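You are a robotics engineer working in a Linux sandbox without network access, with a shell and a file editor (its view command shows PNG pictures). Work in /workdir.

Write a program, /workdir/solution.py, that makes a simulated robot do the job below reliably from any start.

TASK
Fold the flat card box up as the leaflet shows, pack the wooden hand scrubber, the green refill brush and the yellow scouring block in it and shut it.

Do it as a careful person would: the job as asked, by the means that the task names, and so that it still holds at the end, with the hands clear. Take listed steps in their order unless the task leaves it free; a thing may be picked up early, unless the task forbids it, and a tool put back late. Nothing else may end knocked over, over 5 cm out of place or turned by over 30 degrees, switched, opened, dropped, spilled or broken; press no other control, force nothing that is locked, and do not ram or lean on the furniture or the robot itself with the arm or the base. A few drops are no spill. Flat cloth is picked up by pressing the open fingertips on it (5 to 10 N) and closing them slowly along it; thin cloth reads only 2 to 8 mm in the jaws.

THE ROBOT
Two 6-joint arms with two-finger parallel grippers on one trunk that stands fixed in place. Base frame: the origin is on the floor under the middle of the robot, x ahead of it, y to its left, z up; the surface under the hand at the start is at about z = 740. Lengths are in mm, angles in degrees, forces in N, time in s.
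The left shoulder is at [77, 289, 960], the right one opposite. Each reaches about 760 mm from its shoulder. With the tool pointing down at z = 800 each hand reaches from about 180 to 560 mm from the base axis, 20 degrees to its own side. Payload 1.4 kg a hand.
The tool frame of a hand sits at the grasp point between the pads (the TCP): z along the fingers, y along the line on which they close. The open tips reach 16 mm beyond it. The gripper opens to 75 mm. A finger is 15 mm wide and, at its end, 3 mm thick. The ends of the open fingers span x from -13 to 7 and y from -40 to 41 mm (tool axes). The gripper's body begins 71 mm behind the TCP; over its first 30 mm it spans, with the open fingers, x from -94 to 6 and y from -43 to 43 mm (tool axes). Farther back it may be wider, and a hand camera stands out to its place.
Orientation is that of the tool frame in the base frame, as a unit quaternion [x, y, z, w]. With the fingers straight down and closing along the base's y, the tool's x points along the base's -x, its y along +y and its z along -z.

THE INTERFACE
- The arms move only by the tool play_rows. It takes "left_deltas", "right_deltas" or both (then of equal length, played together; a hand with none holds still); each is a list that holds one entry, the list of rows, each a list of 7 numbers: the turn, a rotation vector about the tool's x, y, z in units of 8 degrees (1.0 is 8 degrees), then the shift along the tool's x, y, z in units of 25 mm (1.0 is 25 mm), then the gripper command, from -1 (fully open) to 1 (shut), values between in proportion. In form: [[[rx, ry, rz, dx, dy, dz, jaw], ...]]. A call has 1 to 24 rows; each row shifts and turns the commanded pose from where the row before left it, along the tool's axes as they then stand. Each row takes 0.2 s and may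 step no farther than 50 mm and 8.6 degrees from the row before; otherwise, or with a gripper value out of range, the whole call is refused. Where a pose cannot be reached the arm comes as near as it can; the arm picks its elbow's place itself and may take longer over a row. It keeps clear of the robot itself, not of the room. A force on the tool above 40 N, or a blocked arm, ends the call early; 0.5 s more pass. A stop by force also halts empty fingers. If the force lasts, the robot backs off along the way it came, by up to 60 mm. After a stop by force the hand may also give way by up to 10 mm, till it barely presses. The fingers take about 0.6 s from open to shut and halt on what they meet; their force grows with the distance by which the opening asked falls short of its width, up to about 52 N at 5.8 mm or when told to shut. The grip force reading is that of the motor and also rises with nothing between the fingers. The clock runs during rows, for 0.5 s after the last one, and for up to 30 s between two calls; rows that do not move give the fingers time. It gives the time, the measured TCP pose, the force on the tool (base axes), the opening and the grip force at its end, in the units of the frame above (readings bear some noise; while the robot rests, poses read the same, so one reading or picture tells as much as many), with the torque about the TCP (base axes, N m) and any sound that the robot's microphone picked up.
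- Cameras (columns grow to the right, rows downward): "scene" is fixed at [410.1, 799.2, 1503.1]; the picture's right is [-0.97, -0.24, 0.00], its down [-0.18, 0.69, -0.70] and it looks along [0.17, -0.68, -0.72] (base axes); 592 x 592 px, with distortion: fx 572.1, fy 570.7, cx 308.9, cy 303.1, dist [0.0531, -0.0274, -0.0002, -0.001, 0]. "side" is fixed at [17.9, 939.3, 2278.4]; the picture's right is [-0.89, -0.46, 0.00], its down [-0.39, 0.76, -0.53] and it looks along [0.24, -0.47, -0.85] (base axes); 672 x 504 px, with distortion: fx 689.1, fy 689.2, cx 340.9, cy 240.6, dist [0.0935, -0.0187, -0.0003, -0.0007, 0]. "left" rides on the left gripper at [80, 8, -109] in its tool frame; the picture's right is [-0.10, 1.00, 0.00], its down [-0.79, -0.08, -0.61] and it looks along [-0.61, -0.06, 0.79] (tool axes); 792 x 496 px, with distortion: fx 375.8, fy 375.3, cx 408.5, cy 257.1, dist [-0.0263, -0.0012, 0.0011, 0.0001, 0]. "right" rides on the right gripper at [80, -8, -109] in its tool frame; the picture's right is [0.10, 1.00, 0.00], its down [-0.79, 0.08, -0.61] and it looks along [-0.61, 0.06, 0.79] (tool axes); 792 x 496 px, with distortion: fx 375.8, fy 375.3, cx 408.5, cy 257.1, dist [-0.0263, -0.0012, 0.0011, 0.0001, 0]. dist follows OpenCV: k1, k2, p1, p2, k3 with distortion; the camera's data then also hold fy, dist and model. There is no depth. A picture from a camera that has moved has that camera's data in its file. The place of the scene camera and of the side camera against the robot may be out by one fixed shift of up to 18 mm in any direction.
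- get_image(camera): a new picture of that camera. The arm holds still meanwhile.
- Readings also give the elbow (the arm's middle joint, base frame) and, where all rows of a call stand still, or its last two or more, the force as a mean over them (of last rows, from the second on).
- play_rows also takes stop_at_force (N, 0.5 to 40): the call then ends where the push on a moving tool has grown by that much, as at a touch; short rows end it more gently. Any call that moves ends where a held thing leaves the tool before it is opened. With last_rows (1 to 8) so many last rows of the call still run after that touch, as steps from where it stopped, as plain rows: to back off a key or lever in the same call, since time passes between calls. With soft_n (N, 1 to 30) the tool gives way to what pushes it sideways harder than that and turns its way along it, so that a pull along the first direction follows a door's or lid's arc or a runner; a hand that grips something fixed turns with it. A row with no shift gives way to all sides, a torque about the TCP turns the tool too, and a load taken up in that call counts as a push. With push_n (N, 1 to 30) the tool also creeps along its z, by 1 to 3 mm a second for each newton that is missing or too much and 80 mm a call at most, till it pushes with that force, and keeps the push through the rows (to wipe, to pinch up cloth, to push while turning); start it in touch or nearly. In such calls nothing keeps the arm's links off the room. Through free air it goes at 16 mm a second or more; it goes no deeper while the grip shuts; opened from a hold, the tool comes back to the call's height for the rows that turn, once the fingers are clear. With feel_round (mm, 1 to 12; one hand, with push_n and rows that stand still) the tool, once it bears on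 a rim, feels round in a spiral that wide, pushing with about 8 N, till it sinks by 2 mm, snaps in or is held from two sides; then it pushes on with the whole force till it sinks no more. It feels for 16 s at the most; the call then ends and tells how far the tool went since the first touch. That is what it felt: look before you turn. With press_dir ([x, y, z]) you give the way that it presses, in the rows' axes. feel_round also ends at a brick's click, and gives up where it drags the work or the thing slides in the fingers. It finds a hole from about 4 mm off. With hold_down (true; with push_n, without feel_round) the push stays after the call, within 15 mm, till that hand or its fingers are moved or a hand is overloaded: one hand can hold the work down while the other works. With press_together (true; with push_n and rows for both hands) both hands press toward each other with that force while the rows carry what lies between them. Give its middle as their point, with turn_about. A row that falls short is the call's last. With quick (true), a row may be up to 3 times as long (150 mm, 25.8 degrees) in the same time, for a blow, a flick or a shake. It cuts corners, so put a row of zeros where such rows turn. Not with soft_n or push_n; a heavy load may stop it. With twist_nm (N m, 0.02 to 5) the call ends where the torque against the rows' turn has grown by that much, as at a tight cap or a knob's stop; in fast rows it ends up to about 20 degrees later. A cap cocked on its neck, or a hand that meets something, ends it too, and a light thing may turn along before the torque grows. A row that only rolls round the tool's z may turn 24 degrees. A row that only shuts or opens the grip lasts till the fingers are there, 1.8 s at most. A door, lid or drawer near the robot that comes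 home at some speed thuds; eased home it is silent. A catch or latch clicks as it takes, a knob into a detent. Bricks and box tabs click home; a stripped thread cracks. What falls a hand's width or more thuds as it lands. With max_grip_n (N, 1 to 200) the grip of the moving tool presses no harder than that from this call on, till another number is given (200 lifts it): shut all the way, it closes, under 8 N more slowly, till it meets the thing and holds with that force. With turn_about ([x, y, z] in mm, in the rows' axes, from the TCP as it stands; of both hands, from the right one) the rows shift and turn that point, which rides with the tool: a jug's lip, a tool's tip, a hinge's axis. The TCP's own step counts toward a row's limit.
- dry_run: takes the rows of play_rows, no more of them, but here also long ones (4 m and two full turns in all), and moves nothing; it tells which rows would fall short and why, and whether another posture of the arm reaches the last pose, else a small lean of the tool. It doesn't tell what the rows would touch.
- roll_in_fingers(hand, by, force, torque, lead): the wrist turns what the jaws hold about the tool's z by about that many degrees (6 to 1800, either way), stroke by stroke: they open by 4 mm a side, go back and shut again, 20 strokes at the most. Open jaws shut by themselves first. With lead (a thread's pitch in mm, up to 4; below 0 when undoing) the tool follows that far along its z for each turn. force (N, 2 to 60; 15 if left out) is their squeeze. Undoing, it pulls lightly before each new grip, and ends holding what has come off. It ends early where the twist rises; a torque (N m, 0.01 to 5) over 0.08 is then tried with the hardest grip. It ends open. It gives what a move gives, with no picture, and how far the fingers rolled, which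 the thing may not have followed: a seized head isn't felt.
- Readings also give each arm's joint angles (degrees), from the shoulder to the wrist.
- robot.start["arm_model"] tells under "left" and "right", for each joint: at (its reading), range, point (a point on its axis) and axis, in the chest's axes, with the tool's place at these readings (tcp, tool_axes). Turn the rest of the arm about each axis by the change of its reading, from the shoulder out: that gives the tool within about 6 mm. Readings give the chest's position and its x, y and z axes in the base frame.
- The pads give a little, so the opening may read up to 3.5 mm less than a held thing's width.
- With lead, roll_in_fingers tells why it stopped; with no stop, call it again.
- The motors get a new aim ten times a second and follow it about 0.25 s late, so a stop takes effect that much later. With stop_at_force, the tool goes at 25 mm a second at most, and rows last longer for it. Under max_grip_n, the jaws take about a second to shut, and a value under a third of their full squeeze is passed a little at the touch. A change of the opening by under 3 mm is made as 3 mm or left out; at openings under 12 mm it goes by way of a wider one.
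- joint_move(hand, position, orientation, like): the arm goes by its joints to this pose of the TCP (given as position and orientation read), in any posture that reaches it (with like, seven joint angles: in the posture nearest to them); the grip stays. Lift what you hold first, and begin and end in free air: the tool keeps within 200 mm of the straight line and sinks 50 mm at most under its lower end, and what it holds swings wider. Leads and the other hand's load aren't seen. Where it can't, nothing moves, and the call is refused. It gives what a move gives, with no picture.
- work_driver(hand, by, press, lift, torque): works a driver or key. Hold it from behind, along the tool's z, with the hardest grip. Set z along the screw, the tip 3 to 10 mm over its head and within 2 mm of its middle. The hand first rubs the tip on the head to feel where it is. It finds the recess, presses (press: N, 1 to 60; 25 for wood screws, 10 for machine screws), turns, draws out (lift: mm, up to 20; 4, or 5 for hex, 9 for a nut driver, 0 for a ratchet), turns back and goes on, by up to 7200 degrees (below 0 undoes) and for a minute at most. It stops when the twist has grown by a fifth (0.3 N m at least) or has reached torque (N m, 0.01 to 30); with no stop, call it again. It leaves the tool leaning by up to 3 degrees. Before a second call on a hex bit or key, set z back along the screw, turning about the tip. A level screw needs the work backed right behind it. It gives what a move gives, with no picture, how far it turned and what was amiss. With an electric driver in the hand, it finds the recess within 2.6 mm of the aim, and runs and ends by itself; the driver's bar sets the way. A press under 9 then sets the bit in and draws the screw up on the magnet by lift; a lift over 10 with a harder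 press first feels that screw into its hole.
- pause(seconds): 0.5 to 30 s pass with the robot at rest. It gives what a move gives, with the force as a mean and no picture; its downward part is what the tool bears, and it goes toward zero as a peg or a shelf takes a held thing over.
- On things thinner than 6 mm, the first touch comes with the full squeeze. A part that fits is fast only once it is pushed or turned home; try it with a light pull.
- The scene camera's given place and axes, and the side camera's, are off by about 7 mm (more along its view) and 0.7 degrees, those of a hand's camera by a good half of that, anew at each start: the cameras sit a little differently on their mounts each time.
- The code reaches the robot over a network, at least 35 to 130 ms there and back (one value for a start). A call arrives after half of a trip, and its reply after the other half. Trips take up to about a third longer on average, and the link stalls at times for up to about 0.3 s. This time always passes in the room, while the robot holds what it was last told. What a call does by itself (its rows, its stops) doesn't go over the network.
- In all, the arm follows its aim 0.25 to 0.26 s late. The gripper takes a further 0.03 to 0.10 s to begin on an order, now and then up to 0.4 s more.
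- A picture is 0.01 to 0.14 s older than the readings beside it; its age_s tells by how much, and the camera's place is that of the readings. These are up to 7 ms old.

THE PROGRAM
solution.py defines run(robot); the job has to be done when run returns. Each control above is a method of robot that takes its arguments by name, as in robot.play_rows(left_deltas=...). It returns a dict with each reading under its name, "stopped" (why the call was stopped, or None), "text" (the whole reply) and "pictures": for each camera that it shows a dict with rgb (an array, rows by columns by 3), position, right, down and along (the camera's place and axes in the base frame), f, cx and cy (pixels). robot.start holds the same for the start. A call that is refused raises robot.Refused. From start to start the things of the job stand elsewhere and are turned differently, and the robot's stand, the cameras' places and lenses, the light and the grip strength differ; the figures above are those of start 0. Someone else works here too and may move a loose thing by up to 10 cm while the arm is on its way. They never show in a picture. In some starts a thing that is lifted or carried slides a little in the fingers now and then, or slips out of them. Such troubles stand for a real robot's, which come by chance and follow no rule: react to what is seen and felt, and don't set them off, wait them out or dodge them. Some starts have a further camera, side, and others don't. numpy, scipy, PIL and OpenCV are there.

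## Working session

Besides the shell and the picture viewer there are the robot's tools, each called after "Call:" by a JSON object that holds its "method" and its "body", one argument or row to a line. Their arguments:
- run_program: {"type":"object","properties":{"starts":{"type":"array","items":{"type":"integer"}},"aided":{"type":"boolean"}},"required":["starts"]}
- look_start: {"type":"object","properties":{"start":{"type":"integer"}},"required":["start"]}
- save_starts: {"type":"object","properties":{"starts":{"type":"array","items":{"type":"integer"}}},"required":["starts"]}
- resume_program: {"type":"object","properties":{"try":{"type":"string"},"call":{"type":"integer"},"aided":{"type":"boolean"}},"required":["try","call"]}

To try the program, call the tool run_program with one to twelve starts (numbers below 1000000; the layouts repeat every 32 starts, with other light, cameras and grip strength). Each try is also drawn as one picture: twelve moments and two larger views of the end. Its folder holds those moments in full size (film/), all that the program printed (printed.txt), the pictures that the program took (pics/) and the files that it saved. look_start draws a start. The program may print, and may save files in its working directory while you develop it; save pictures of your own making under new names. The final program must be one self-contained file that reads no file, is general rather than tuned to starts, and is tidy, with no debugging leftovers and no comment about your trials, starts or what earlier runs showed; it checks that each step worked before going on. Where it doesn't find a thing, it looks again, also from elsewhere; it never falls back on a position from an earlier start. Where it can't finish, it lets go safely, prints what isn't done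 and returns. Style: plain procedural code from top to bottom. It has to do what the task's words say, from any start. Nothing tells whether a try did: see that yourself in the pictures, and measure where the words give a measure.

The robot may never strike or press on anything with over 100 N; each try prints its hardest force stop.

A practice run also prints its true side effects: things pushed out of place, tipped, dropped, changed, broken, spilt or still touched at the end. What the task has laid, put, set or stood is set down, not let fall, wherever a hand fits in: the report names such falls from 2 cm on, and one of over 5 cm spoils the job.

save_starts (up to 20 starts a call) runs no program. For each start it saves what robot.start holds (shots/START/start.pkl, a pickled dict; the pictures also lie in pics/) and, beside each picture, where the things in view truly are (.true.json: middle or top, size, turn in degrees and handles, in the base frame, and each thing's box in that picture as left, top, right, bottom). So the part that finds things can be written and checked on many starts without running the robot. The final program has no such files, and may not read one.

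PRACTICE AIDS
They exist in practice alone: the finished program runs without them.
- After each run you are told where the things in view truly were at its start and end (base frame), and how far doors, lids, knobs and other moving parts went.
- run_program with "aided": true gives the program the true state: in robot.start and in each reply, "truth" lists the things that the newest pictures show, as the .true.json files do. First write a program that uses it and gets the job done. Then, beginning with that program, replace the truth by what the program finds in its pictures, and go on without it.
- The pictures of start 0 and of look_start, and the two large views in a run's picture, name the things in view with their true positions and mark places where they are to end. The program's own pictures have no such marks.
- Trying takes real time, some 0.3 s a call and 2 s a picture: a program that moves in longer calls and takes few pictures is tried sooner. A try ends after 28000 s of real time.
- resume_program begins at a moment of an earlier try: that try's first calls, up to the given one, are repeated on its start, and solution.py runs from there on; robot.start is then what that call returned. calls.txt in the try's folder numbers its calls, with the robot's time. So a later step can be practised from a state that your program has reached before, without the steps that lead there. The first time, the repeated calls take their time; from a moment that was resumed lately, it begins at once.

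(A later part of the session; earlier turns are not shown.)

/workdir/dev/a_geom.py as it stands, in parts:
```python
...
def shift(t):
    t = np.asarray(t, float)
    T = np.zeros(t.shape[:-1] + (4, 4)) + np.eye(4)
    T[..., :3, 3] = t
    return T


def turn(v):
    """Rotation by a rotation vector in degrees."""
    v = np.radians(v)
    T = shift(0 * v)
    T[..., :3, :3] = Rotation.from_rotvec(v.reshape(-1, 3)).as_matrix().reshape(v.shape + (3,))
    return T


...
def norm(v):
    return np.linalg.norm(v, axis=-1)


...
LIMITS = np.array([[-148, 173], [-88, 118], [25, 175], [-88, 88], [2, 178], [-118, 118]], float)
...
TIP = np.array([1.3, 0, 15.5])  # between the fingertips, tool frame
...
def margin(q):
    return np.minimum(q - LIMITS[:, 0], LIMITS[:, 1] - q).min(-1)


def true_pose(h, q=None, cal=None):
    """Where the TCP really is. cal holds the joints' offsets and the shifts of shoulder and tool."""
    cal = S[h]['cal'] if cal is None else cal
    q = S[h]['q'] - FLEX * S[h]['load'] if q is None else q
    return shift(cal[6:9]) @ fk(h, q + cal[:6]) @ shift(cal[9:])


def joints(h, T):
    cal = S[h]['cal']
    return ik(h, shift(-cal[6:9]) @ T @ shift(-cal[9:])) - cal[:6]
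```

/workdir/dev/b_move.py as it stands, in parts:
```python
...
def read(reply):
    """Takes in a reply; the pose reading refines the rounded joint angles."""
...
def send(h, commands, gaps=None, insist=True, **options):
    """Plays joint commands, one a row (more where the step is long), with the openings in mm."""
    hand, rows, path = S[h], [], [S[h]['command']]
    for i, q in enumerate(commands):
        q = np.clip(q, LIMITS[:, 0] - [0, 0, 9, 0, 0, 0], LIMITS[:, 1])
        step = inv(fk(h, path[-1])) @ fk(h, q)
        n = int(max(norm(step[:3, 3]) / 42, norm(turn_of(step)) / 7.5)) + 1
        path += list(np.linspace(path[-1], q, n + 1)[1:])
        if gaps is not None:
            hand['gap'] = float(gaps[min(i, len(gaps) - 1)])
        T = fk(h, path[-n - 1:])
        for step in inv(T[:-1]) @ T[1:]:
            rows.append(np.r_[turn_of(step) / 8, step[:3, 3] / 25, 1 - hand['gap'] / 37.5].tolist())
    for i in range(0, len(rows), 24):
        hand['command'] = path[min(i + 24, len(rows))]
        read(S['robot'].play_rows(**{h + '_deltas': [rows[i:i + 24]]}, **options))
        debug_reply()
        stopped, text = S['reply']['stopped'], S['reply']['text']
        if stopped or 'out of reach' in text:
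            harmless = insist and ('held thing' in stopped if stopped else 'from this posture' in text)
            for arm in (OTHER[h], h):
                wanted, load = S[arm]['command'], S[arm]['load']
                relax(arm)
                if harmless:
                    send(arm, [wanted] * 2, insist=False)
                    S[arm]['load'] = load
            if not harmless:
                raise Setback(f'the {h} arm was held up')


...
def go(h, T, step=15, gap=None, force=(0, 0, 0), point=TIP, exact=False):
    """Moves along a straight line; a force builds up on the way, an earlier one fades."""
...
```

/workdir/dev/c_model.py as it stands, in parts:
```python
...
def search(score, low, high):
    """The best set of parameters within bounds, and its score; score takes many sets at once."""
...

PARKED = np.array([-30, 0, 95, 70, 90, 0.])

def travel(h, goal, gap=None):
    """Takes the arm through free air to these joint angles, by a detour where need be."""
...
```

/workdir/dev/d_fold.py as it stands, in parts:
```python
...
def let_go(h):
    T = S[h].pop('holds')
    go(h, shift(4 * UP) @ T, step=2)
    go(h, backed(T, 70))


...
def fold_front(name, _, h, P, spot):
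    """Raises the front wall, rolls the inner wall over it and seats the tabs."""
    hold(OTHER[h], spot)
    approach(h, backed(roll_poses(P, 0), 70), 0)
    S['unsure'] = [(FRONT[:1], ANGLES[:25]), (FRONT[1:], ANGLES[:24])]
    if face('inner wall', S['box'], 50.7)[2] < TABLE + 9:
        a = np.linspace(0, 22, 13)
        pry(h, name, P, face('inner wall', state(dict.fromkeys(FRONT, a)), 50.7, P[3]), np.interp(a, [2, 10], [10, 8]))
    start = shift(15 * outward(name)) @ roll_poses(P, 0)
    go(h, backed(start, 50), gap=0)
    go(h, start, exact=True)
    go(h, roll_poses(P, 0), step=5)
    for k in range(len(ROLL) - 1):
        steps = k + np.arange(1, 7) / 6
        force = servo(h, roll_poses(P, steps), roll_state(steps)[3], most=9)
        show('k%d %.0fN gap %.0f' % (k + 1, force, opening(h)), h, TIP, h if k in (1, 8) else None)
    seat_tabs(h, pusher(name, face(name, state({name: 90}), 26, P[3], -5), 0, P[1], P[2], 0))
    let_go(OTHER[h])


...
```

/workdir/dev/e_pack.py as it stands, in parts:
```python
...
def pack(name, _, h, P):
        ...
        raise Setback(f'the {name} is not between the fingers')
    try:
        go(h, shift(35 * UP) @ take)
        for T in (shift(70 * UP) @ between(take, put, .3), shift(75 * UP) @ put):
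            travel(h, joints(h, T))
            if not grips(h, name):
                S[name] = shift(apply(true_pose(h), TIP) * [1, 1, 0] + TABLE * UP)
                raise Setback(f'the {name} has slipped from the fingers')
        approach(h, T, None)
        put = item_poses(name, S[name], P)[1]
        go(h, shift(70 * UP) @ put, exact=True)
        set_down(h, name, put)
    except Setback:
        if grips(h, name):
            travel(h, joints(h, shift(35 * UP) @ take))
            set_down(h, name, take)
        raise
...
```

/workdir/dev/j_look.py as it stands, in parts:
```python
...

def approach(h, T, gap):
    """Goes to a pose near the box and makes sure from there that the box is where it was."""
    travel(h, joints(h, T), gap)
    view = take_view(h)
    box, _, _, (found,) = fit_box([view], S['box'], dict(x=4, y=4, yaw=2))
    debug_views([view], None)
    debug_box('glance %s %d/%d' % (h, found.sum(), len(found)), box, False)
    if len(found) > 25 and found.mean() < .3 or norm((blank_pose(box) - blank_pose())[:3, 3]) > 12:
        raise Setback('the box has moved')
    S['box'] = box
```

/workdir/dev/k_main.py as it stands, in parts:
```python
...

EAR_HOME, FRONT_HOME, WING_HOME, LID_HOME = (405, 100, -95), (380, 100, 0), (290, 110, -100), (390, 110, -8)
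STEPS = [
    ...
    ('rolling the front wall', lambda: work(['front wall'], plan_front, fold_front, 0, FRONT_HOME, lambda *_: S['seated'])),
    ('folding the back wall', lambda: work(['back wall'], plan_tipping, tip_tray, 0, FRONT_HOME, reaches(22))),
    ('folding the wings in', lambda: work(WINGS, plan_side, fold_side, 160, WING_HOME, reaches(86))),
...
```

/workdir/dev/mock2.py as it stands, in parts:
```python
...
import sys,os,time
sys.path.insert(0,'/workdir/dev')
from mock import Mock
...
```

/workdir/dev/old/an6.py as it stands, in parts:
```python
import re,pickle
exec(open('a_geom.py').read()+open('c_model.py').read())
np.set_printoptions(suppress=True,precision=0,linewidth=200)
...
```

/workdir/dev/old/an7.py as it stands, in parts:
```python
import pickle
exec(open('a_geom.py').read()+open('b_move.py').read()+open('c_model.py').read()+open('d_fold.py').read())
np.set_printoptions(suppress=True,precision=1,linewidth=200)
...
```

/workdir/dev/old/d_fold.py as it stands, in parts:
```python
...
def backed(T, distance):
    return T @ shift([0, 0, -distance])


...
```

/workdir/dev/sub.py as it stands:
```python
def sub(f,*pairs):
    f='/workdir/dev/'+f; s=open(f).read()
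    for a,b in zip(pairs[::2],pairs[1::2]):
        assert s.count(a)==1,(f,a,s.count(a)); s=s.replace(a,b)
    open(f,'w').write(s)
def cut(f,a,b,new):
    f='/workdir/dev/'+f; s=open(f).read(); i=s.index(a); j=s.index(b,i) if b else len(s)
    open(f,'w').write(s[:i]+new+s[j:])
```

```bash
cd /workdir/dev; cat > /tmp/e.py <<'E'
import sys,re; sys.path.insert(0,'/workdir/dev')
from sub import *
sub('c_model.py','''PARKED = np.array''','''def stand_off(h, T, distance):
    """The pose so far back along the fingers; at the edge of its reach the hand tilts about the fingertips."""
    def poses(P):
        return backed(T, distance) @ shift(TIP) @ turn(P) @ shift(-TIP)

    if margin(joints(h, backed(T, distance))) > 4:
        return backed(T, distance)
    return poses(search(lambda P: np.minimum(margin(joints(h, poses(P))), 4) - norm(P) / 5, [-25] * 3, [25] * 3)[0])


def back_off(h, distance):
    go(h, stand_off(h, true_pose(h), distance))


PARKED = np.array''')
sub('b_move.py',"np.clip(q, LIMITS[:, 0] - [0, 0, 9, 0, 0, 0], LIMITS[:, 1])","np.clip(q, LIMITS[:, 0] + [1, 1, -9, 1, 1, 1], LIMITS[:, 1] - 1)")
sub('j_look.py','''def approach(h, T, gap):
    """Goes to a pose near the box and makes sure from there that the box is where it was."""
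    travel(h, joints(h, T), gap)''','''def approach(h, T, distance, gap):
    """Goes to within this distance of a pose and makes sure from there that the box is where it was."""
    travel(h, joints(h, stand_off(h, T, distance)), gap)''')
for f in ('d_fold.py','e_pack.py','f_shut.py','k_main.py'):
    p='/workdir/dev/'+f; s=open(p).read()
    s=re.sub(r'go\(h, backed\(true_pose\(h\), (\d+)\)\)',r'back_off(h, \1)',s)
    s=re.sub(r'approach\(h, backed\((.*), (\d+)\), (\w+)\)',r'approach(h, \1, \2, \3)',s)
    s=re.sub(r'travel\((\w), joints\(\w, backed\(',r'travel(\1, joints(\1, stand_off(\1, ',s)
    s=s.replace('approach(h, T, None)','approach(h, T, 0, None)').replace('go(h, backed(T, 70))','go(h, stand_off(h, T, 70))').replace('go(h, backed(start, 50), gap=0)','go(h, stand_off(h, start, 50), gap=0)')
    open(p,'w').write(s)
sub('k_main.py','''EAR_HOME, FRONT_HOME, WING_HOME, LID_HOME = (405, 100, -95), (380, 100, 0), (290, 110, -100), (390, 110, -8)''','''EAR_HOME, FRONT_HOME, TIP_HOME = (405, 100, -95), (380, 100, 0), (390, 110, -35)
WING_HOME, LID_HOME = (290, 110, -100), (390, 110, -8)''',"tip_tray, 0, FRONT_HOME","tip_tray, 0, TIP_HOME")
E
python3 /tmp/e.py; grep -n "approach(\|stand_off(" d_fold.py e_pack.py f_shut.py | cut -c1-150; sed -i "s/^g\['approach'\].*/g['approach']=lambda h,T,d,gap:g['travel'](h,g['joints'](h,g['stand_off'](h,T,d)),gap)/" mock2.py; ./b.sh; OPENBLAS_NUM_THREADS=1 timeout 560 python3 mock2.py 054_start1 2 | cut -c1-200
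```

```text
d_fold.py:60:    approach(h, blank_pose() @ spot, 70, 0)
d_fold.py:77:    go(h, stand_off(h, T, 70))
d_fold.py:176:    approach(h, side_poses(name, P, aim), 55, 34)
d_fold.py:236:    approach(h, ear_poses(name, P, a[0]), 60, 0)
d_fold.py:295:    approach(h, roll_poses(P, 0), 70, 0)
d_fold.py:301:    go(h, stand_off(h, start, 50), gap=0)
d_fold.py:357:    approach(h, pinch_poses(name, S['box'], P), 55, 40)
d_fold.py:453:    approach(h, poses(P)[0], 70, 75)
e_pack.py:44:    travel(h, joints(h, stand_off(h, shift(25 * UP) @ start, 25)), 0)
e_pack.py:72:    travel(h, joints(h, stand_off(h, item_poses(name, S[name], P)[0], 50)), 75)
e_pack.py:94:        approach(h, T, 0, None)
f_shut.py:48:    travel(g, joints(g, stand_off(g, start, 50)), 0)
f_shut.py:68:    approach(h, behind @ astride_poses(P, 0), 40, ASTRIDE)
== left side 93 left left side [30.  -0.1  0.2  0.5] -0.0
== right side 93 right right side [30.  -0.5 -2.4 -1. ] -0.0
CHECK 3 cpu 1 rows 165
  in place front wall -7.22
  place [380 100   0] -0.26
  route [407.1  97.5 -78.4] [380 100   0] [ 0.5 -1.  -0.7] [52. 50. 54. 68. 68. 68. 70. 73. 75. 80. 84. 83.]
  carry left right side [30.  18.   3.2 -0.3] 4 -0.02
== front wall 0 right [ 8.  -0.1 -0.2  0.2] -0.26
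CHECK 4 cpu 9 rows 701
== back wall 0 left right side [ 30.   12.1 -20.9   0.8] -0.61
CHECK 5 cpu 10 rows 847
  in place right lid wing -4.04
  place [ 290  110 -100] -0.48
  route [380. 100.   0.] [ 290  110 -100] [ 0.5 -1.  -0.7] [73. 62. 53. 46. 41. 39. 39. 41. 44. 45. 39. 26.]
  carry left left side [30.  -1.  16.6  1. ] 4 -0.02
== left lid wing 160 left [   8.2   -1.1    0.4 -211.8   37.9] -0.48
== right lid wing 160 right [  8.1   0.   -1.  212.2  38.1] -0.41
CHECK 6 cpu 19 rows 1570
  in place base -2.96
  place [390 110  -8] -0.48
  route [ 290.  110. -100.] [390 110  -8] [ 0.5 -1.  -0.7] [39. 47. 49. 47. 47. 47. 50. 54. 60. 69. 75. 80.]
  carry left left side [30.   1.  16.6  0.5] 4 -0.02
== base 0 left left side [30.   0.1  0.  -0.9] -0.48
CHECK 7 cpu 35 rows 1787
== lid flap 0 left [18.  -0.2 27.   0.4] -0.57
CHECK 8 cpu 38 rows 2061
== pack yellow scouring block right [-10.   -0.2  65.6  13.3] -0.02
  glance at yellow scouring block 0 0 0
== pack green refill brush right [-22.8   0.6  71.4  52.9] -0.08
  glance at green refill brush 0 0 0
== pack wooden hand scrubber right [-15.    1.5   7.2  59.4] -0.04
  glance at wooden hand scrubber 0 0 0
CHECK 9 cpu 41 rows 2409
== lid 0 left [-5.4  0.1  0.1] [  0.    0.1   0.1 -29.8] -0.48
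CHECK 10 cpu 44 rows 2767
```

Call:
{"method": "run_program", "body": {
  "starts": [12,1,8,9,10,0],
  "aided": true
}}

```text
start 12: the program ran to its end; ended at 820 s after 467 calls; force stops 2, the hardest at 59 N; side effects: none; picture: runs/055_start12/film.png
truly, at the start (base frame, mm): flat card box middle [370.0, 119.0, 741.0], turned -96.0 degrees; wooden hand scrubber middle [410.0, -338.0, 754.0], turned 14.0 degrees; flat card box inside top [372.0, 119.0, 743.0], turned -96.0 degrees; green refill brush middle [397.0, -254.0, 754.0], turned -170.0 degrees; yellow scouring block middle [379.0, -171.0, 754.0], turned 7.0 degrees; flat card box right front ear middle [255.0, 7.0, 741.0], turned to -0.0 degrees (shut 90.0, open 0.0); flat card box front wall middle [267.0, 130.0, 741.0], turned to -0.0 degrees (shut 90.0, open 0.0); flat card box right side middle [357.0, -3.0, 741.0], turned to 0.0 degrees (shut 90.0, open 0.0); flat card box wall top middle [237.0, 133.0, 741.0], turned to -0.0 degrees (shut 90.0, open 0.0); flat card box inner wall middle [208.0, 136.0, 741.0], turned to -0.0 degrees (shut 90.0, open 0.0); flat card box right back ear middle [459.0, -14.0, 741.0], turned to 0.0 degrees (shut 90.0, open 0.0); grey order tray middle [395.0, -254.0, 746.0], turned 10.0 degrees; flat card box left front ear middle [281.0, 252.0, 741.0], turned to -0.0 degrees (shut 90.0, open 0.0); flat card box back wall middle [473.0, 108.0, 741.0], turned to -0.0 degrees (shut 90.0, open 0.0); flat card box left side middle [383.0, 242.0, 741.0], turned to 0.0 degrees (shut 90.0, open 0.0); flat card box left back ear middle [485.0, 231.0, 741.0], turned to 0.0 degrees (shut 90.0, open 0.0)
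truly, at the end (base frame, mm): flat card box middle [373.0, 121.0, 742.0], turned -97.0 degrees; wooden hand scrubber middle [410.0, -338.0, 754.0], turned 14.0 degrees; flat card box inside top [374.0, 121.0, 743.0], turned -97.0 degrees; green refill brush middle [397.0, -254.0, 754.0], turned -170.0 degrees; yellow scouring block middle [379.0, -171.0, 754.0], turned 7.0 degrees; grey order tray middle [395.0, -254.0, 746.0], turned 10.0 degrees; flat card box left side middle [384.0, 218.0, 768.0], turned to 86.7 degrees (shut 90.0, open 0.0); flat card box left front ear middle [294.0, 203.0, 769.0], turned to 60.4 degrees (shut 90.0, open 0.0); flat card box left back ear middle [455.0, 180.0, 770.0], turned to 86.8 degrees (shut 90.0, open 0.0); tea towel middle [591.0, 582.0, 760.0], its own corners [[704.0, 507.0, 769.0], [704.0, 656.0, 745.0], [490.0, 656.0, 745.0], [482.0, 511.0, 764.0]], 25% lying open; white towel tub middle [593.0, 580.0, 765.0], turned -90.0 degrees; flat card box front wall middle [270.0, 133.0, 742.0], turned to 0.0 degrees (shut 90.0, open 0.0); flat card box wall top middle [240.0, 136.0, 742.0], turned to 0.4 degrees (shut 90.0, open 0.0); flat card box inner wall middle [211.0, 140.0, 742.0], turned to -0.0 degrees (shut 90.0, open 0.0)
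truly, parts that move: flat card box right front ear turns from 90 (shut) to 0 (open) degrees: -0 at the start, -43.3 to -0 on the way, -20.4 at the end; flat card box front wall turns from 90 (shut) to 0 (open) degrees: -0 at the start, -0.1 to -0 on the way, 0 at the end; flat card box right side turns from 90 (shut) to 0 (open) degrees: 0 at the start, 0 to 150.9 on the way, 87.7 at the end; flat card box wall top turns from 90 (shut) to 0 (open) degrees: -0 at the start, -0 to 0.4 on the way, 0.4 at the end; flat card box inner wall turns from 90 (shut) to 0 (open) degrees: -0 at the start, -0 to -0 on the way, -0 at the end; flat card box right back ear turns from 90 (shut) to 0 (open) degrees: 0 at the start, -43.2 to 0 on the way, -20.4 at the end; flat card box left front ear turns from 90 (shut) to 0 (open) degrees: -0 at the start, -50.2 to 106 on the way, 60.4 at the end; flat card box back wall turns from 90 (shut) to 0 (open) degrees: -0 at the start, -0 to -0 on the way, -0 at the end

start 1: the program ran to its end; ended at 552 s after 289 calls; force stops 8, the hardest at 72 N; side effects: none; picture: runs/055_start1/film.png
truly, at the start (base frame, mm): flat card box middle [381.0, 70.0, 741.0], turned -10.0 degrees; wooden hand scrubber middle [472.0, -235.0, 754.0], turned 102.0 degrees; flat card box inside top [382.0, 71.0, 743.0], turned -10.0 degrees; green refill brush middle [388.0, -244.0, 754.0], turned -82.0 degrees; yellow scouring block middle [304.0, -259.0, 754.0], turned 95.0 degrees; flat card box left side middle [260.0, 92.0, 741.0], turned to 0.0 degrees (shut 90.0, open 0.0); flat card box left front ear middle [242.0, -9.0, 741.0], turned to -0.0 degrees (shut 90.0, open 0.0); grey order tray middle [388.0, -247.0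, 746.0], turned 98.0 degrees; flat card box front wall middle [363.0, -32.0, 741.0], turned to -0.0 degrees (shut 90.0, open 0.0); flat card box left back ear middle [279.0, 193.0, 741.0], turned to 0.0 degrees (shut 90.0, open 0.0); flat card box wall top middle [358.0, -61.0, 741.0], turned to -0.0 degrees (shut 90.0, open 0.0); flat card box inner wall middle [352.0, -90.0, 741.0], turned to 0.0 degrees (shut 90.0, open 0.0); flat card box back wall middle [400.0, 171.0, 741.0], turned to -0.0 degrees (shut 90.0, open 0.0); flat card box right side middle [503.0, 48.0, 741.0], turned to 0.0 degrees (shut 90.0, open 0.0); flat card box left lid wing middle [308.0, 291.0, 741.0], turned to 0.0 degrees (shut 90.0, open 0.0); flat card box right front ear middle [484.0, -53.0, 741.0], turned to -0.0 degrees (shut 90.0, open 0.0)
truly, at the end (base frame, mm): flat card box middle [464.0, 117.0, 742.0], turned -10.0 degrees; wooden hand scrubber middle [472.0, -235.0, 754.0], turned 102.0 degrees; flat card box inside top [464.0, 119.0, 743.0], turned -10.0 degrees; green refill brush middle [388.0, -244.0, 754.0], turned -82.0 degrees; yellow scouring block middle [304.0, -259.0, 754.0], turned 95.0 degrees; flat card box left lid wing middle [390.0, 338.0, 742.0], turned to 0.0 degrees (shut 90.0, open 0.0); flat card box left back ear middle [363.0, 240.0, 750.0], turned to 0.0 degrees (shut 90.0, open 0.0); tea towel middle [491.0, 582.0, 760.0], its own corners [[604.0, 507.0, 769.0], [604.0, 656.0, 745.0], [390.0, 656.0, 745.0], [382.0, 511.0, 764.0]], 25% lying open; grey order tray middle [388.0, -247.0, 746.0], turned 98.0 degrees; flat card box lid flap middle [517.0, 407.0, 741.0], turned to 0.0 degrees (shut 90.0, open 0.0); white towel tub middle [493.0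, 580.0, 765.0], turned -90.0 degrees; flat card box lid middle [500.0, 315.0, 741.0], turned to 0.0 degrees (shut 90.0, open 0.0); flat card box back wall middle [483.0, 219.0, 742.0], turned to -0.0 degrees (shut 90.0, open 0.0); flat card box left side middle [344.0, 139.0, 750.0], turned to 19.1 degrees (shut 90.0, open 0.0); flat card box right lid wing middle [611.0, 298.0, 742.0], turned to 0.0 degrees (shut 90.0, open 0.0)
truly, parts that move: flat card box left side turns from 90 (shut) to 0 (open) degrees: 0 at the start, 0 to 19.6 on the way, 19.1 at the end; flat card box left front ear turns from 90 (shut) to 0 (open) degrees: -0 at the start, -0 to -0 on the way, 0 at the end; flat card box front wall turns from 90 (shut) to 0 (open) degrees: -0 at the start, -0 to 0.1 on the way, 0 at the end; flat card box left back ear turns from 90 (shut) to 0 (open) degrees: 0 at the start, 0 to 0 on the way, 0 at the end; flat card box wall top turns from 90 (shut) to 0 (open) degrees: -0 at the start, -0 to -0 on the way, -0 at the end; flat card box inner wall turns from 90 (shut) to 0 (open) degrees: 0 at the start, 0 to 0 on the way, -0 at the end; flat card box back wall turns from 90 (shut) to 0 (open) degrees: -0 at the start, -0 to -0 on the way, -0 at the end; flat card box right side turns from 90 (shut) to 0 (open) degrees: 0 at the start, 0 to 0 on the way, 0 at the end

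start 8: the program ran to its end; ended at 1749 s after 1016 calls; force stops 0; side effects: none; picture: runs/055_start8/film.png
truly, at the start (base frame, mm): flat card box middle [412.0, 329.0, 741.0], turned -138.0 degrees; wooden hand scrubber middle [524.0, -156.0, 754.0], turned 63.0 degrees; flat card box inside top [413.0, 327.0, 743.0], turned -138.0 degrees; green refill brush middle [453.0, -110.0, 754.0], turned -121.0 degrees; yellow scouring block middle [378.0, -69.0, 754.0], turned 56.0 degrees; flat card box right side middle [321.0, 246.0, 741.0], turned to 0.0 degrees (shut 90.0, open 0.0); flat card box right back ear middle [390.0, 170.0, 741.0], turned to 0.0 degrees (shut 90.0, open 0.0); flat card box back wall middle [481.0, 252.0, 741.0], turned to -0.0 degrees (shut 90.0, open 0.0); flat card box right front ear middle [252.0, 322.0, 741.0], turned to -0.0 degrees (shut 90.0, open 0.0); flat card box front wall middle [342.0, 405.0, 741.0], turned to -0.0 degrees (shut 90.0, open 0.0); flat card box right lid wing middle [466.0, 102.0, 741.0], turned to 0.0 degrees (shut 90.0, open 0.0); flat card box wall top middle [322.0, 427.0, 741.0], turned to -0.0 degrees (shut 90.0, open 0.0); flat card box lid middle [547.0, 179.0, 741.0], turned to 0.0 degrees (shut 90.0, open 0.0); flat card box left side middle [503.0, 411.0, 741.0], turned to 0.0 degrees (shut 90.0, open 0.0); flat card box inner wall middle [303.0, 449.0, 741.0], turned to 0.0 degrees (shut 90.0, open 0.0); flat card box left back ear middle [572.0, 335.0, 741.0], turned to 0.0 degrees (shut 90.0, open 0.0)
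truly, at the end (base frame, mm): flat card box middle [345.0, 196.0, 742.0], turned 0.0 degrees; wooden hand scrubber middle [524.0, -156.0, 754.0], turned 63.0 degrees; flat card box inside top [345.0, 198.0, 743.0], turned 0.0 degrees; green refill brush middle [453.0, -110.0, 754.0], turned -121.0 degrees; yellow scouring block middle [378.0, -69.0, 754.0], turned 56.0 degrees; flat card box lid middle [344.0, 398.0, 741.0], turned to -0.0 degrees (shut 90.0, open 0.0); flat card box lid flap middle [343.0, 491.0, 742.0], turned to 0.0 degrees (shut 90.0, open 0.0); flat card box left lid wing middle [231.0, 400.0, 742.0], turned to 0.0 degrees (shut 90.0, open 0.0); flat card box left back ear middle [276.0, 271.0, 769.0], turned to 86.5 degrees (shut 90.0, open 0.0); flat card box back wall middle [344.0, 300.0, 742.0], turned to 0.0 degrees (shut 90.0, open 0.0); flat card box right lid wing middle [456.0, 402.0, 742.0], turned to 0.2 degrees (shut 90.0, open 0.0); flat card box right back ear middle [411.0, 271.0, 767.0], turned to 87.1 degrees (shut 90.0, open 0.0); flat card box left side middle [248.0, 196.0, 768.0], turned to 88.3 degrees (shut 90.0, open 0.0); flat card box right side middle [441.0, 197.0, 768.0], turned to 91.1 degrees (shut 90.0, open 0.0); flat card box inner wall middle [345.0, 115.0, 798.0], turned to 52.0 degrees (shut 90.0, open 0.0); flat card box left front ear middle [277.0, 123.0, 769.0], turned to 91.1 degrees (shut 90.0, open 0.0)
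truly, parts that move: flat card box right side turns from 90 (shut) to 0 (open) degrees: 0 at the start, 0 to 154.7 on the way, 91.1 at the end; flat card box right back ear turns from 90 (shut) to 0 (open) degrees: 0 at the start, -56.9 to 161.1 on the way, 87.1 at the end; flat card box back wall turns from 90 (shut) to 0 (open) degrees: -0 at the start, -1 to 4 on the way, 0 at the end; flat card box right front ear turns from 90 (shut) to 0 (open) degrees: -0 at the start, -57 to 169.5 on the way, 91 at the end; flat card box front wall turns from 90 (shut) to 0 (open) degrees: -0 at the start, -0 to 90.9 on the way, 52.4 at the end; flat card box right lid wing turns from 90 (shut) to 0 (open) degrees: 0 at the start, 0 to 0.2 on the way, 0.2 at the end; flat card box wall top turns from 90 (shut) to 0 (open) degrees: -0 at the start, -0 to 98.3 on the way, 57.5 at the end; flat card box lid turns from 90 (shut) to 0 (open) degrees: 0 at the start, -0.3 to 0.1 on the way, -0 at the end

start 9: the program ran to its end; ended at 1367 s after 800 calls; force stops 0; side effects: none; picture: runs/055_start9/film.png
truly, at the start (base frame, mm): flat card box middle [371.0, 196.0, 741.0], turned -87.0 degrees; wooden hand scrubber middle [485.0, -87.0, 754.0], turned 104.0 degrees; flat card box inside top [372.0, 196.0, 743.0], turned -87.0 degrees; green refill brush middle [400.0, -99.0, 754.0], turned -80.0 degrees; yellow scouring block middle [317.0, -116.0, 754.0], turned 97.0 degrees; grey order tray middle [401.0, -102.0, 746.0], turned 100.0 degrees; flat card box front wall middle [267.0, 192.0, 741.0], turned to -0.0 degrees (shut 90.0, open 0.0); flat card box wall top middle [238.0, 190.0, 741.0], turned to -0.0 degrees (shut 90.0, open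 0.0); flat card box inner wall middle [208.0, 189.0, 741.0], turned to -0.0 degrees (shut 90.0, open 0.0); flat card box right front ear middle [274.0, 69.0, 741.0], turned to -0.0 degrees (shut 90.0, open 0.0); flat card box right side middle [376.0, 73.0, 741.0], turned to -0.0 degrees (shut 90.0, open 0.0); flat card box left front ear middle [263.0, 315.0, 741.0], turned to -0.0 degrees (shut 90.0, open 0.0); flat card box left side middle [365.0, 319.0, 741.0], turned to -0.0 degrees (shut 90.0, open 0.0); flat card box back wall middle [474.0, 201.0, 741.0], turned to -0.0 degrees (shut 90.0, open 0.0); flat card box right back ear middle [479.0, 78.0, 741.0], turned to 0.0 degrees (shut 90.0, open 0.0); flat card box left back ear middle [468.0, 324.0, 741.0], turned to 0.0 degrees (shut 90.0, open 0.0)
truly, at the end (base frame, mm): flat card box middle [380.0, 153.0, 742.0], turned 0.0 degrees; wooden hand scrubber middle [489.0, -58.0, 754.0], turned 92.0 degrees; flat card box inside top [380.0, 155.0, 743.0], turned 0.0 degrees; green refill brush middle [404.0, -53.0, 754.0], turned -91.0 degrees; yellow scouring block middle [319.0, -54.0, 754.0], turned 85.0 degrees; flat card box lid flap middle [382.0, 448.0, 742.0], turned to 0.0 degrees (shut 90.0, open 0.0); flat card box left lid wing middle [269.0, 358.0, 742.0], turned to 0.1 degrees (shut 90.0, open 0.0); flat card box lid middle [382.0, 354.0, 741.0], turned to 0.0 degrees (shut 90.0, open 0.0); flat card box left back ear middle [314.0, 228.0, 768.0], turned to 86.1 degrees (shut 90.0, open 0.0); flat card box back wall middle [381.0, 256.0, 742.0], turned to -0.0 degrees (shut 90.0, open 0.0); flat card box right lid wing middle [494.0, 357.0, 742.0], turned to 0.0 degrees (shut 90.0, open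 0.0); flat card box right back ear middle [448.0, 225.0, 768.0], turned to 91.2 degrees (shut 90.0, open 0.0); flat card box left side middle [284.0, 153.0, 768.0], turned to 89.9 degrees (shut 90.0, open 0.0); flat card box right side middle [477.0, 152.0, 768.0], turned to 90.6 degrees (shut 90.0, open 0.0); flat card box left front ear middle [313.0, 83.0, 768.0], turned to 94.8 degrees (shut 90.0, open 0.0); flat card box inner wall middle [380.0, 65.0, 798.0], turned to 49.8 degrees (shut 90.0, open 0.0)
truly, parts that move: flat card box front wall turns from 90 (shut) to 0 (open) degrees: -0 at the start, -0 to 91.1 on the way, 46.4 at the end; flat card box wall top turns from 90 (shut) to 0 (open) degrees: -0 at the start, -0 to 98.4 on the way, 57.7 at the end; flat card box inner wall turns from 90 (shut) to 0 (open) degrees: -0 at the start, -1.5 to 91.2 on the way, 49.8 at the end; flat card box right front ear turns from 90 (shut) to 0 (open) degrees: -0 at the start, -69.7 to 158.6 on the way, 87.5 at the end; flat card box right side turns from 90 (shut) to 0 (open) degrees: -0 at the start, -0 to 158.4 on the way, 90.6 at the end; flat card box left front ear turns from 90 (shut) to 0 (open) degrees: -0 at the start, -58.1 to 172 on the way, 94.8 at the end; flat card box left side turns from 90 (shut) to 0 (open) degrees: -0 at the start, -0 to 154.8 on the way, 89.9 at the end; flat card box back wall turns from 90 (shut) to 0 (open) degrees: -0 at the start, -0.7 to 3 on the way, -0 at the end

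start 10: the program ran to its end; ended at 833 s after 479 calls; force stops 3, the hardest at 57 N; side effects: none; picture: runs/055_start10/film.png
truly, at the start (base frame, mm): flat card box middle [428.0, 147.0, 741.0], turned -76.0 degrees; wooden hand scrubber middle [485.0, -145.0, 754.0], turned -85.0 degrees; flat card box inside top [429.0, 147.0, 743.0], turned -76.0 degrees; green refill brush middle [570.0, -147.0, 754.0], turned 91.0 degrees; yellow scouring block middle [655.0, -143.0, 754.0], turned -92.0 degrees; flat card box wall top middle [299.0, 114.0, 741.0], turned to -0.0 degrees (shut 90.0, open 0.0); flat card box front wall middle [328.0, 122.0, 741.0], turned to -0.0 degrees (shut 90.0, open 0.0); flat card box inner wall middle [270.0, 107.0, 741.0], turned to -0.0 degrees (shut 90.0, open 0.0); flat card box right front ear middle [358.0, 3.0, 741.0], turned to -0.0 degrees (shut 90.0, open 0.0); flat card box left front ear middle [298.0, 241.0, 741.0], turned to -0.0 degrees (shut 90.0, open 0.0); flat card box right side middle [458.0, 27.0, 741.0], turned to 0.0 degrees (shut 90.0, open 0.0); flat card box left side middle [398.0, 266.0, 741.0], turned to 0.0 degrees (shut 90.0, open 0.0); flat card box back wall middle [528.0, 172.0, 741.0], turned to -0.0 degrees (shut 90.0, open 0.0); flat card box right back ear middle [557.0, 52.0, 741.0], turned to 0.0 degrees (shut 90.0, open 0.0); flat card box left back ear middle [497.0, 291.0, 741.0], turned to 0.0 degrees (shut 90.0, open 0.0); flat card box lid middle [623.0, 196.0, 741.0], turned to 0.0 degrees (shut 90.0, open 0.0)
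truly, at the end (base frame, mm): flat card box middle [469.0, 151.0, 742.0], turned -65.0 degrees; wooden hand scrubber middle [485.0, -145.0, 754.0], turned -85.0 degrees; flat card box inside top [470.0, 152.0, 743.0], turned -65.0 degrees; green refill brush middle [570.0, -147.0, 754.0], turned 91.0 degrees; yellow scouring block middle [655.0, -143.0, 754.0], turned -92.0 degrees; flat card box left side middle [428.0, 239.0, 768.0], turned to 89.4 degrees (shut 90.0, open 0.0); flat card box left front ear middle [346.0, 184.0, 768.0], turned to 32.5 degrees (shut 90.0, open 0.0); flat card box left back ear middle [508.0, 244.0, 768.0], turned to 87.3 degrees (shut 90.0, open 0.0); tea towel middle [591.0, 632.0, 760.0], its own corners [[704.0, 557.0, 769.0], [704.0, 706.0, 745.0], [490.0, 706.0, 745.0], [482.0, 561.0, 764.0]], 25% lying open; flat card box left lid wing middle [608.0, 338.0, 742.0], turned to 0.1 degrees (shut 90.0, open 0.0); white towel tub middle [593.0, 630.0, 765.0], turned -90.0 degrees
truly, parts that move: flat card box wall top turns from 90 (shut) to 0 (open) degrees: -0 at the start, -0 to 4.5 on the way, 1.1 at the end; flat card box front wall turns from 90 (shut) to 0 (open) degrees: -0 at the start, -7.7 to 0.2 on the way, 0 at the end; flat card box inner wall turns from 90 (shut) to 0 (open) degrees: -0 at the start, -0 to 1.2 on the way, 1.1 at the end; flat card box right front ear turns from 90 (shut) to 0 (open) degrees: -0 at the start, -57.4 to 153.2 on the way, 87.6 at the end; flat card box left front ear turns from 90 (shut) to 0 (open) degrees: -0 at the start, -42.7 to 64.4 on the way, 32.5 at the end; flat card box right side turns from 90 (shut) to 0 (open) degrees: 0 at the start, 0 to 155.1 on the way, 81 at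 the end; flat card box left side turns from 90 (shut) to 0 (open) degrees: 0 at the start, 0 to 150.5 on the way, 89.4 at the end; flat card box back wall turns from 90 (shut) to 0 (open) degrees: -0 at the start, -0.2 to 2 on the way, 0 at the end

start 0: the program ran to its end; ended at 1293 s after 710 calls; force stops 1, the hardest at 44 N; side effects: order box on the floor; picture: runs/055_start0/film.png
truly, at the start (base frame, mm): flat card box middle [530.0, 149.0, 741.0], turned 33.0 degrees; wooden hand scrubber middle [359.0, -213.0, 754.0], turned -93.0 degrees; flat card box inside top [529.0, 150.0, 743.0], turned 33.0 degrees; green refill brush middle [443.0, -227.0, 754.0], turned 83.0 degrees; yellow scouring block middle [527.0, -235.0, 754.0], turned -100.0 degrees; flat card box left back ear middle [371.0, 168.0, 741.0], turned to 0.0 degrees (shut 90.0, open 0.0); grey order tray middle [443.0, -224.0, 746.0], turned -97.0 degrees; flat card box left side middle [427.0, 81.0, 741.0], turned to 0.0 degrees (shut 90.0, open 0.0); flat card box left lid wing middle [325.0, 259.0, 741.0], turned to 0.0 degrees (shut 90.0, open 0.0); flat card box left front ear middle [483.0, -4.0, 741.0], turned to -0.0 degrees (shut 90.0, open 0.0); flat card box back wall middle [474.0, 235.0, 741.0], turned to -0.0 degrees (shut 90.0, open 0.0); flat card box lid middle [421.0, 317.0, 741.0], turned to 0.0 degrees (shut 90.0, open 0.0); flat card box front wall middle [587.0, 62.0, 741.0], turned to -0.0 degrees (shut 90.0, open 0.0); flat card box wall top middle [603.0, 37.0, 741.0], turned to -0.0 degrees (shut 90.0, open 0.0); flat card box lid flap middle [370.0, 396.0, 741.0], turned to 0.0 degrees (shut 90.0, open 0.0); flat card box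 inner wall middle [619.0, 12.0, 741.0], turned to 0.0 degrees (shut 90.0, open 0.0)
truly, at the end (base frame, mm): flat card box middle [358.0, -236.0, 19.0], turned 23.0 degrees; wooden hand scrubber middle [359.0, -213.0, 754.0], turned -93.0 degrees; flat card box inside top [358.0, -234.0, 21.0], turned 23.0 degrees; green refill brush middle [443.0, -227.0, 754.0], turned 83.0 degrees; yellow scouring block middle [527.0, -235.0, 754.0], turned -100.0 degrees; grey order tray middle [443.0, -224.0, 746.0], turned -97.0 degrees
truly, parts that move: flat card box left back ear turns from 90 (shut) to 0 (open) degrees: 0 at the start, -42.4 to 162.3 on the way, 85.3 at the end; flat card box left side turns from 90 (shut) to 0 (open) degrees: 0 at the start, 0 to 150.5 on the way, 89 at the end; flat card box left lid wing turns from 90 (shut) to 0 (open) degrees: 0 at the start, 0 to 0 on the way, 0 at the end; flat card box left front ear turns from 90 (shut) to 0 (open) degrees: -0 at the start, -42.5 to 153.9 on the way, 85.5 at the end; flat card box back wall turns from 90 (shut) to 0 (open) degrees: -0 at the start, -1.1 to 0.7 on the way, -0.9 at the end; flat card box lid turns from 90 (shut) to 0 (open) degrees: 0 at the start, -0.1 to 0.8 on the way, 0.8 at the end; flat card box front wall turns from 90 (shut) to 0 (open) degrees: -0 at the start, -0 to 91.1 on the way, 24.4 at the end; flat card box wall top turns from 90 (shut) to 0 (open) degrees: -0 at the start, -0 to 67.7 on the way, 9 at the end
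```

```bash
cd /workdir; for s in 12 1; do echo "--- $s"; grep -v 'cal view\|spot \|^cal' runs/055_start$s/log.txt | cut -c1-230 | head -70; done
```

```text
--- 12
blank 293 [368, 110, -96]
CHECKPOINT 0 101.0 real 113 cpu 20
== left side 151 left [ 8.   0.   0.5 -0.3 38.1] -0.35
  #1 glance right 82/84 at 374 120 -96 err [4.3 0.9 0. ]
    holds tip [15.7 37.2  6.6] F [ 4.  1. 27.]
  #2 glance left 77/86 at 374 120 -96 err [3.7 0.6 0.3]
    table tip [-154.8    1.3   -0.8] F [-0.  3.  9.]
    bears tip [-149.6    1.    -1. ] F [-11.   2.   4.]
    pried err [4.  0.2 0.1] LS=19 tip [-167.5    0.9   39.7] F [ 1. -1. -0.]
    table tip [-157.7    3.3    0.3] F [-0. -4.  6.]
    bears tip [-133.    -5.9    2. ] F [-2. -1.  0.]
 [5 3.0N r37] [25 1.8N r42] [39 2.3N r42] [53 3.1N r42] [65 3.7N r42] [83 4.1N r41] [103 3.5N r41] [122 3.2N r41] [137 3.9N r41] [143 7.1N r42] [146 9.2N r42] [147 10.6N r42] [151 11.0N r41]    over err [ 3.8 -0.6 -0.1] LS=153 LF=
  #5 look 0.94 at 374 121 -95 err [4.2 0.6 0.1] LS=89 LF=-23 LB=-24
== right side 151 right [ 7.9 -0.1 -0.1  0.3 38. ] -0.52
  #6 glance left 78/86 at 376 119 -96 err [ 5.4 -1.3 -0.1]
    holds tip [-19.4  56.1   5.8] F [-5. -1. 26.]
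  #7 glance right 71/77 at 375 120 -96 err [ 4.7 -0.7 -0.2]
    table tip [154.1   0.1   0.1] F [-2.  1. 10.]
    bears tip [152.3  -1.9  -0.2] F [15. -4.  3.]
    pried err [ 4.7 -0.1  0. ] RS=10 tip [166.3  -1.   35.4] F [-5.  3. -1.]
    table tip [156.8  -0.3   0.5] F [ 3. -4.  8.]
    bears tip [143.2   1.3   2.7] F [ 5. -4.  2.]
 [4 3.0N r47] [21 3.1N r45] [34 3.8N r44] [50 4.1N r42] [68 4.1N r41] [86 4.1N r40] [105 3.7N r41] [124 3.4N r41] [138 5.4N r42] [144 7.9N r42] [147 9.7N r42] [149 10.7N r42]    over err [5.  1.6 0.4] RS=151 RF=-43 RB=-43 tip [61.
  #10 look 0.93 at 373 118 -96 err [ 3.3 -0.3  0.1] LS=89 RS=87 LF=-23 RF=-21 LB=-23 RB=-20
CHECKPOINT 1 276.7 real 364 cpu 27
== left back ear 160 left [  5.2  28.2  49.7  10.5  -8.4 -42.2] -0.38
  #11 glance right 92/98 at 372 120 -96 err [ 2.4  1.7 -0.2]
    holds tip [38.1 15.5  3.3] F [ 1.  0. 24.]
  #12 glance left 82/95 at 374 120 -96 err [ 4.4  2.6 -0.1]
 [-9 0.1N] [25 0.1N] [58 0.3N] [92 0.6N] [126 0.2N] [160 0.3N]    over err [ 4.3  2.6 -0.1] LS=83 LB=160 tip [-75.4  28.8   5.7] F [ 1. -0. -1.]
  #14 look 0.83 at 374 117 -96 err [ 4.8 -1.1 -0.2] LS=82 RS=88 LF=-24 RF=-20 LB=89 RB=-20
== left front ear 160 left [ -8.3  25.7  92.8 -17.1 -25.8 -30. ] -0.94
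  #15 glance right 104/107 at 373 119 -96 err [ 3.9  0.5 -0.1]
    holds tip [15.3 72.4  8.5] F [ 3. -2. 24.]
  #16 glance left 54/56 at 371 117 -96 err [ 1.6 -0.8 -0.3]
 [-10 0.0N] [24 0.3N] [58 0.3N] [92 1.0N]PRINT the left hand is far off its path
  #17 look 0.90 at 375 118 -96 err [ 4.9 -1.4 -0.4] LS=90 RS=86 LF=49 RF=-20 LB=91(87) RB=-19
== left front ear 160 left [ -9.7  27.4  95.5 -26.5 -29.1 -41.1] -0.87
  #18 glance right 98/107 at 374 119 -96 err [ 4.6 -0.2  0.1]
    holds tip [27.2 65.1  7.7] F [ 3. -1. 26.]
  #19 glance left 54/54 at 374 117 -96 err [ 4.  -2.4 -0.5]
  ODD None stopped in row 2 (left hand): the force on the tool passed its limit at 59 N (the readings are from after the stop); the commanded pose is now the measured one []
PRINT the left arm was held up
  #20 look 0.87 at 375 117 -96 err [ 4.6 -1.9 -0.3] LS=89 RS=86 LF=49(51) RF=-20 LB=90(87) RB=-19
== left front ear 160 left [  8.3  33.6  84.1 -38.5 -18.8 -29.9] -0.83
  #21 glance right 107/122 at 375 117 -96 err [ 4.1 -1.4  0.2]
    holds tip [39.7 31.9  7.5] F [ 3. -2. 24.]
  #22 glance left 44/57 at 375 117 -96 err [ 4.1 -1.5  0.2]
 [51 0.1N] [72 0.4N] [94 1.6N]PRINT the left hand is far off its path
  #23 look 0.85 at 377 118 -96 err [ 5.9 -0.7 -0.2] LS=85 RS=85 LF=49 RF=-21 LB=90(87) RB=-20
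== left front ear 160 left [ 10.   39.2 113.7 -34.7 -19.  -49.5] -0.71
  #24 glance right 109/118 at 375 119 -96 err [ 4.  -0.3  0.2]
    holds tip [34.9 19.5  7.6] F [ 3. -1. 24.]
  #25 glance left 23/32 at 374 117 -97 err [ 3.7 -1.4 -0.4]
 [51 0.1N] [73 0.4N] [95 0.6N] [116 2.9N]PRINT the left hand is far off its path
  #26 look 0.87 at 376 118 -96 err [ 5.3 -1.4 -0.2] LS=84 RS=86 LF=59 RF=-21 LB=89 RB=-20
== left front ear 160 left [ -1.7  35.3  94.8 -27.4 -24.6 -28.6] -0.75
  #27 glance right 103/124 at 375 118 -96 err [ 4.2 -1.1  0.1]
    holds tip [44.9 84.6  7.8] F [ 3. -2. 24.]
  #28 glance left 44/48 at 374 116 -97 err [ 3.1 -3.4 -0.4]
 [59 0.0N] [79 0.0N] [99 1.2N] [120 4.4N]PRINT the left hand is far off its path
  #29 look 0.89 at 376 118 -97 err [ 3.8 -1.5 -0.3] LS=86 RS=86 LF=58(60) RF=-21 LB=90(87) RB=-20
== left front ear 160 left [  7.8  32.7  84.1 -37.  -17.1 -25.5] -0.77
  #30 glance right 115/118 at 376 120 -96 err [ 3.7 -0.1  0.1]
    holds tip [20.  15.1  7.4] F [ 1. -0. 26.]
  #31 glance left 46/49 at 376 118 -96 err [ 3.8 -1.3  0.1]
 [58 0.0N] [79 0.3N] [99 1.8N]  ODD None stopped in row 6 (left hand): the force on the tool passed its limit at 44 N (the readings are from after the stop); the commanded pose is now the measured one []
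PRINT the left arm was held up
  #32 look 0.87 at 377 119 -97 err [ 5.3 -0.8 -0.2] LS=85 RS=87 LF=59 RF=-21 LB=90(87) RB=-19
== left front ear 160 left [ -3.1  26.5  89.2 -27.8 -20.7 -35.8] -0.84
--- 1
blank 345 [393, 61, -10]
CHECKPOINT 0 103.3 real 118 cpu 20
  in place right side -5.43
  place [470.  130.  -10.4] -0.42
  drag left [92.8 59.8 -0. ] [ 0.1 39.9 -1.7] -0.0
  #1 glance left 45/56 at 375 70 -11 err [-6.4 -0.2 -0.5]
  #2 look 0.79 at 458 114 -9 err [-3.8 -0.4  0.3] 
== left side 151 left [ 7.6  2.1  0.9 -2.4 34.1] -0.39
  #3 glance right 97/114 at 456 113 -9 err [-5.9 -1.3 -0.1]
    holds tip [ -5.4 -56.    3.8] F [ 4. -2. 25.]
  #4 glance left 76/89 at 460 115 -9 err [-2.3  0.5 -0.1]
    table tip [-155.6    3.2    0.4] F [-0.  1. 14.]
    bears tip [-154.6    5.9   -0.6] F [-17.   2.   6.]
    pried err [-4.3  0.4  0.7]  tip [-165.5    3.3   36.4] F [ 4. -0. -1.]
  ODD None stopped in row 3 (left hand): the force on the tool passed its limit at 48 N (the readings are from after the stop); the commanded pose is now the measured one []
PRINT the left arm was held up
  #6 look 0.84 at 460 115 -10 err [-3.7  0.9  0.1] LF=-3(0)
== left side 151 left [ 7.9  0.9  0.8  0.2 34.7] -0.4
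  #7 glance right 113/126 at 458 113 -10 err [-5.6 -1.3 -0.3]
    holds tip [ -7.1 -55.8   6.8] F [ 5. -1. 26.]
  #8 glance left 77/92 at 461 114 -10 err [-2.3  0.2 -0.1]
    table tip [-155.9    1.3    0.2] F [-2.  0. 12.]
    bears tip [-154.5    3.3   -0.7] F [-17.   1.   5.]
    pried err [-3.5  0.   0.3] LS=20 LF=0 tip [-165.9   -0.2   37.4] F [ 4. -1. -1.]
  ODD None stopped in row 2 (left hand): the force on the tool passed its limit at 47 N (the readings are from after the stop); the commanded pose is now the measured one []
PRINT the left arm was held up
  #10 look 0.81 at 462 115 -10 err [-3.   0.6  0.2] LS=18 LF=-2 LB=1
== left side 151 left [ 8.3  0.9  0.1 -0.7 35.4] -0.39
  #11 glance right 108/125 at 460 113 -11 err [-4.6 -1.7 -0.3]
    holds tip [ 11.1 -56.2   6.3] F [ 3. -2. 26.]
  #12 glance left 82/99 at 463 114 -10 err [-2.  -0.7  0.1]
  ODD None stopped in row 4 (left hand): the force on the tool passed its limit at 68 N (the readings are from after the stop); the commanded pose is now the measured one []
PRINT the left arm was held up
  #13 look 0.85 at 462 116 -10 err [-3.   1.1  0.2] LS=18 LF=-2 LB=1
== left side 151 left [ 8.3  0.9  0.1 -0.7 35.4] -0.39
  #14 glance right 111/126 at 460 114 -11 err [-4.4 -1.2 -0.1]
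    holds tip [ 12.9 -57.4   4.1] F [ 4. -3. 25.]
  #15 glance left 84/99 at 462 115 -10 err [-2.2 -0.   0. ]
  ODD None stopped in row 4 (left hand): the force on the tool passed its limit at 72 N (the readings are from after the stop); the commanded pose is now the measured one []
PRINT the left arm was held up
  #16 look 0.84 at 462 117 -10 err [-3.2  0.8  0.1] LS=18 LF=-1
== left side 151 left [ 8.2  0.5  0.1 -0.8 35.3] -0.4
  #17 glance right 99/116 at 459 115 -11 err [-5.3 -1.  -0.3]
    holds tip [  9.8 -51.5   3.7] F [ 3. -1. 25.]
  #18 glance left 83/99 at 463 115 -10 err [-2.  -0.4  0.1]
  ODD None stopped in row 4 (left hand): the force on the tool passed its limit at 55 N (the readings are from after the stop); the commanded pose is now the measured one []
PRINT the left arm was held up
  #19 look 0.86 at 462 117 -10 err [-3.   0.9  0.2] LS=18 LF=-2 LB=1
== left side 151 left [ 8.3  0.9  0.1 -0.7 35.4] -0.39
  #20 glance right 105/126 at 460 115 -11 err [-4.8 -1.3 -0.1]
    holds tip [  9.6 -56.4   4.1] F [ 4. -1. 25.]
  #21 glance left 82/99 at 462 116 -10 err [-2.1  0.   0.2]
  ODD None stopped in row 2 (left hand): the force on the tool passed its limit at 48 N (the readings are from after the stop); the commanded pose is now the measured one []
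PRINT the left arm was held up
  #22 look 0.85 at 461 117 -10 err [-3.3  1.2  0.2] LS=18 LF=-2 LB=1
== left side 151 left [ 8.4  0.5  0.1 -0.4 35.2] -0.42
  #23 glance right 104/122 at 459 115 -11 err [-5.1 -1.1 -0.1]
    holds tip [-15.4 -57.4   3.6] F [ 3. -3. 26.]
  #24 glance left 84/100 at 462 116 -10 err [-2.4 -0.3  0.2]
  ODD None stopped in row 4 (left hand): the force on the tool passed its limit at 57 N (the readings are from after the stop); the commanded pose is now the measured one []
PRINT the left arm was held up
  #25 look 0.85 at 462 118 -10 err [-2.7  0.7  0.2] LS=18 LF=-2 LB=1
== left side 151 left [ 8.5  0.8  0.9  0.4 35.3] -0.39
  #26 glance right 96/123 at 459 116 -11 err [-5.  -1.2 -0.2]
    holds tip [ -1.9 -56.8   4.4] F [ 5. -2. 26.]
  #27 glance left 81/100 at 462 117 -10 err [-1.8 -0.5  0.1]
  ODD None stopped in row 4 (left hand): the force on the tool passed its limit at 60 N (the readings are from after the stop); the commanded pose is now the measured one []
PRINT the left arm was held up
  #28 look 0.84 at 461 118 -10 err [-3.1  0.9  0.2] LS=18 LF=-2
PRINT the left side and the right side could not be folded. Not done: folding the sides up, folding the ears in, setting the sides upright, rolling the front wall, folding the back wall, folding the wings in, laying the tray down,
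```

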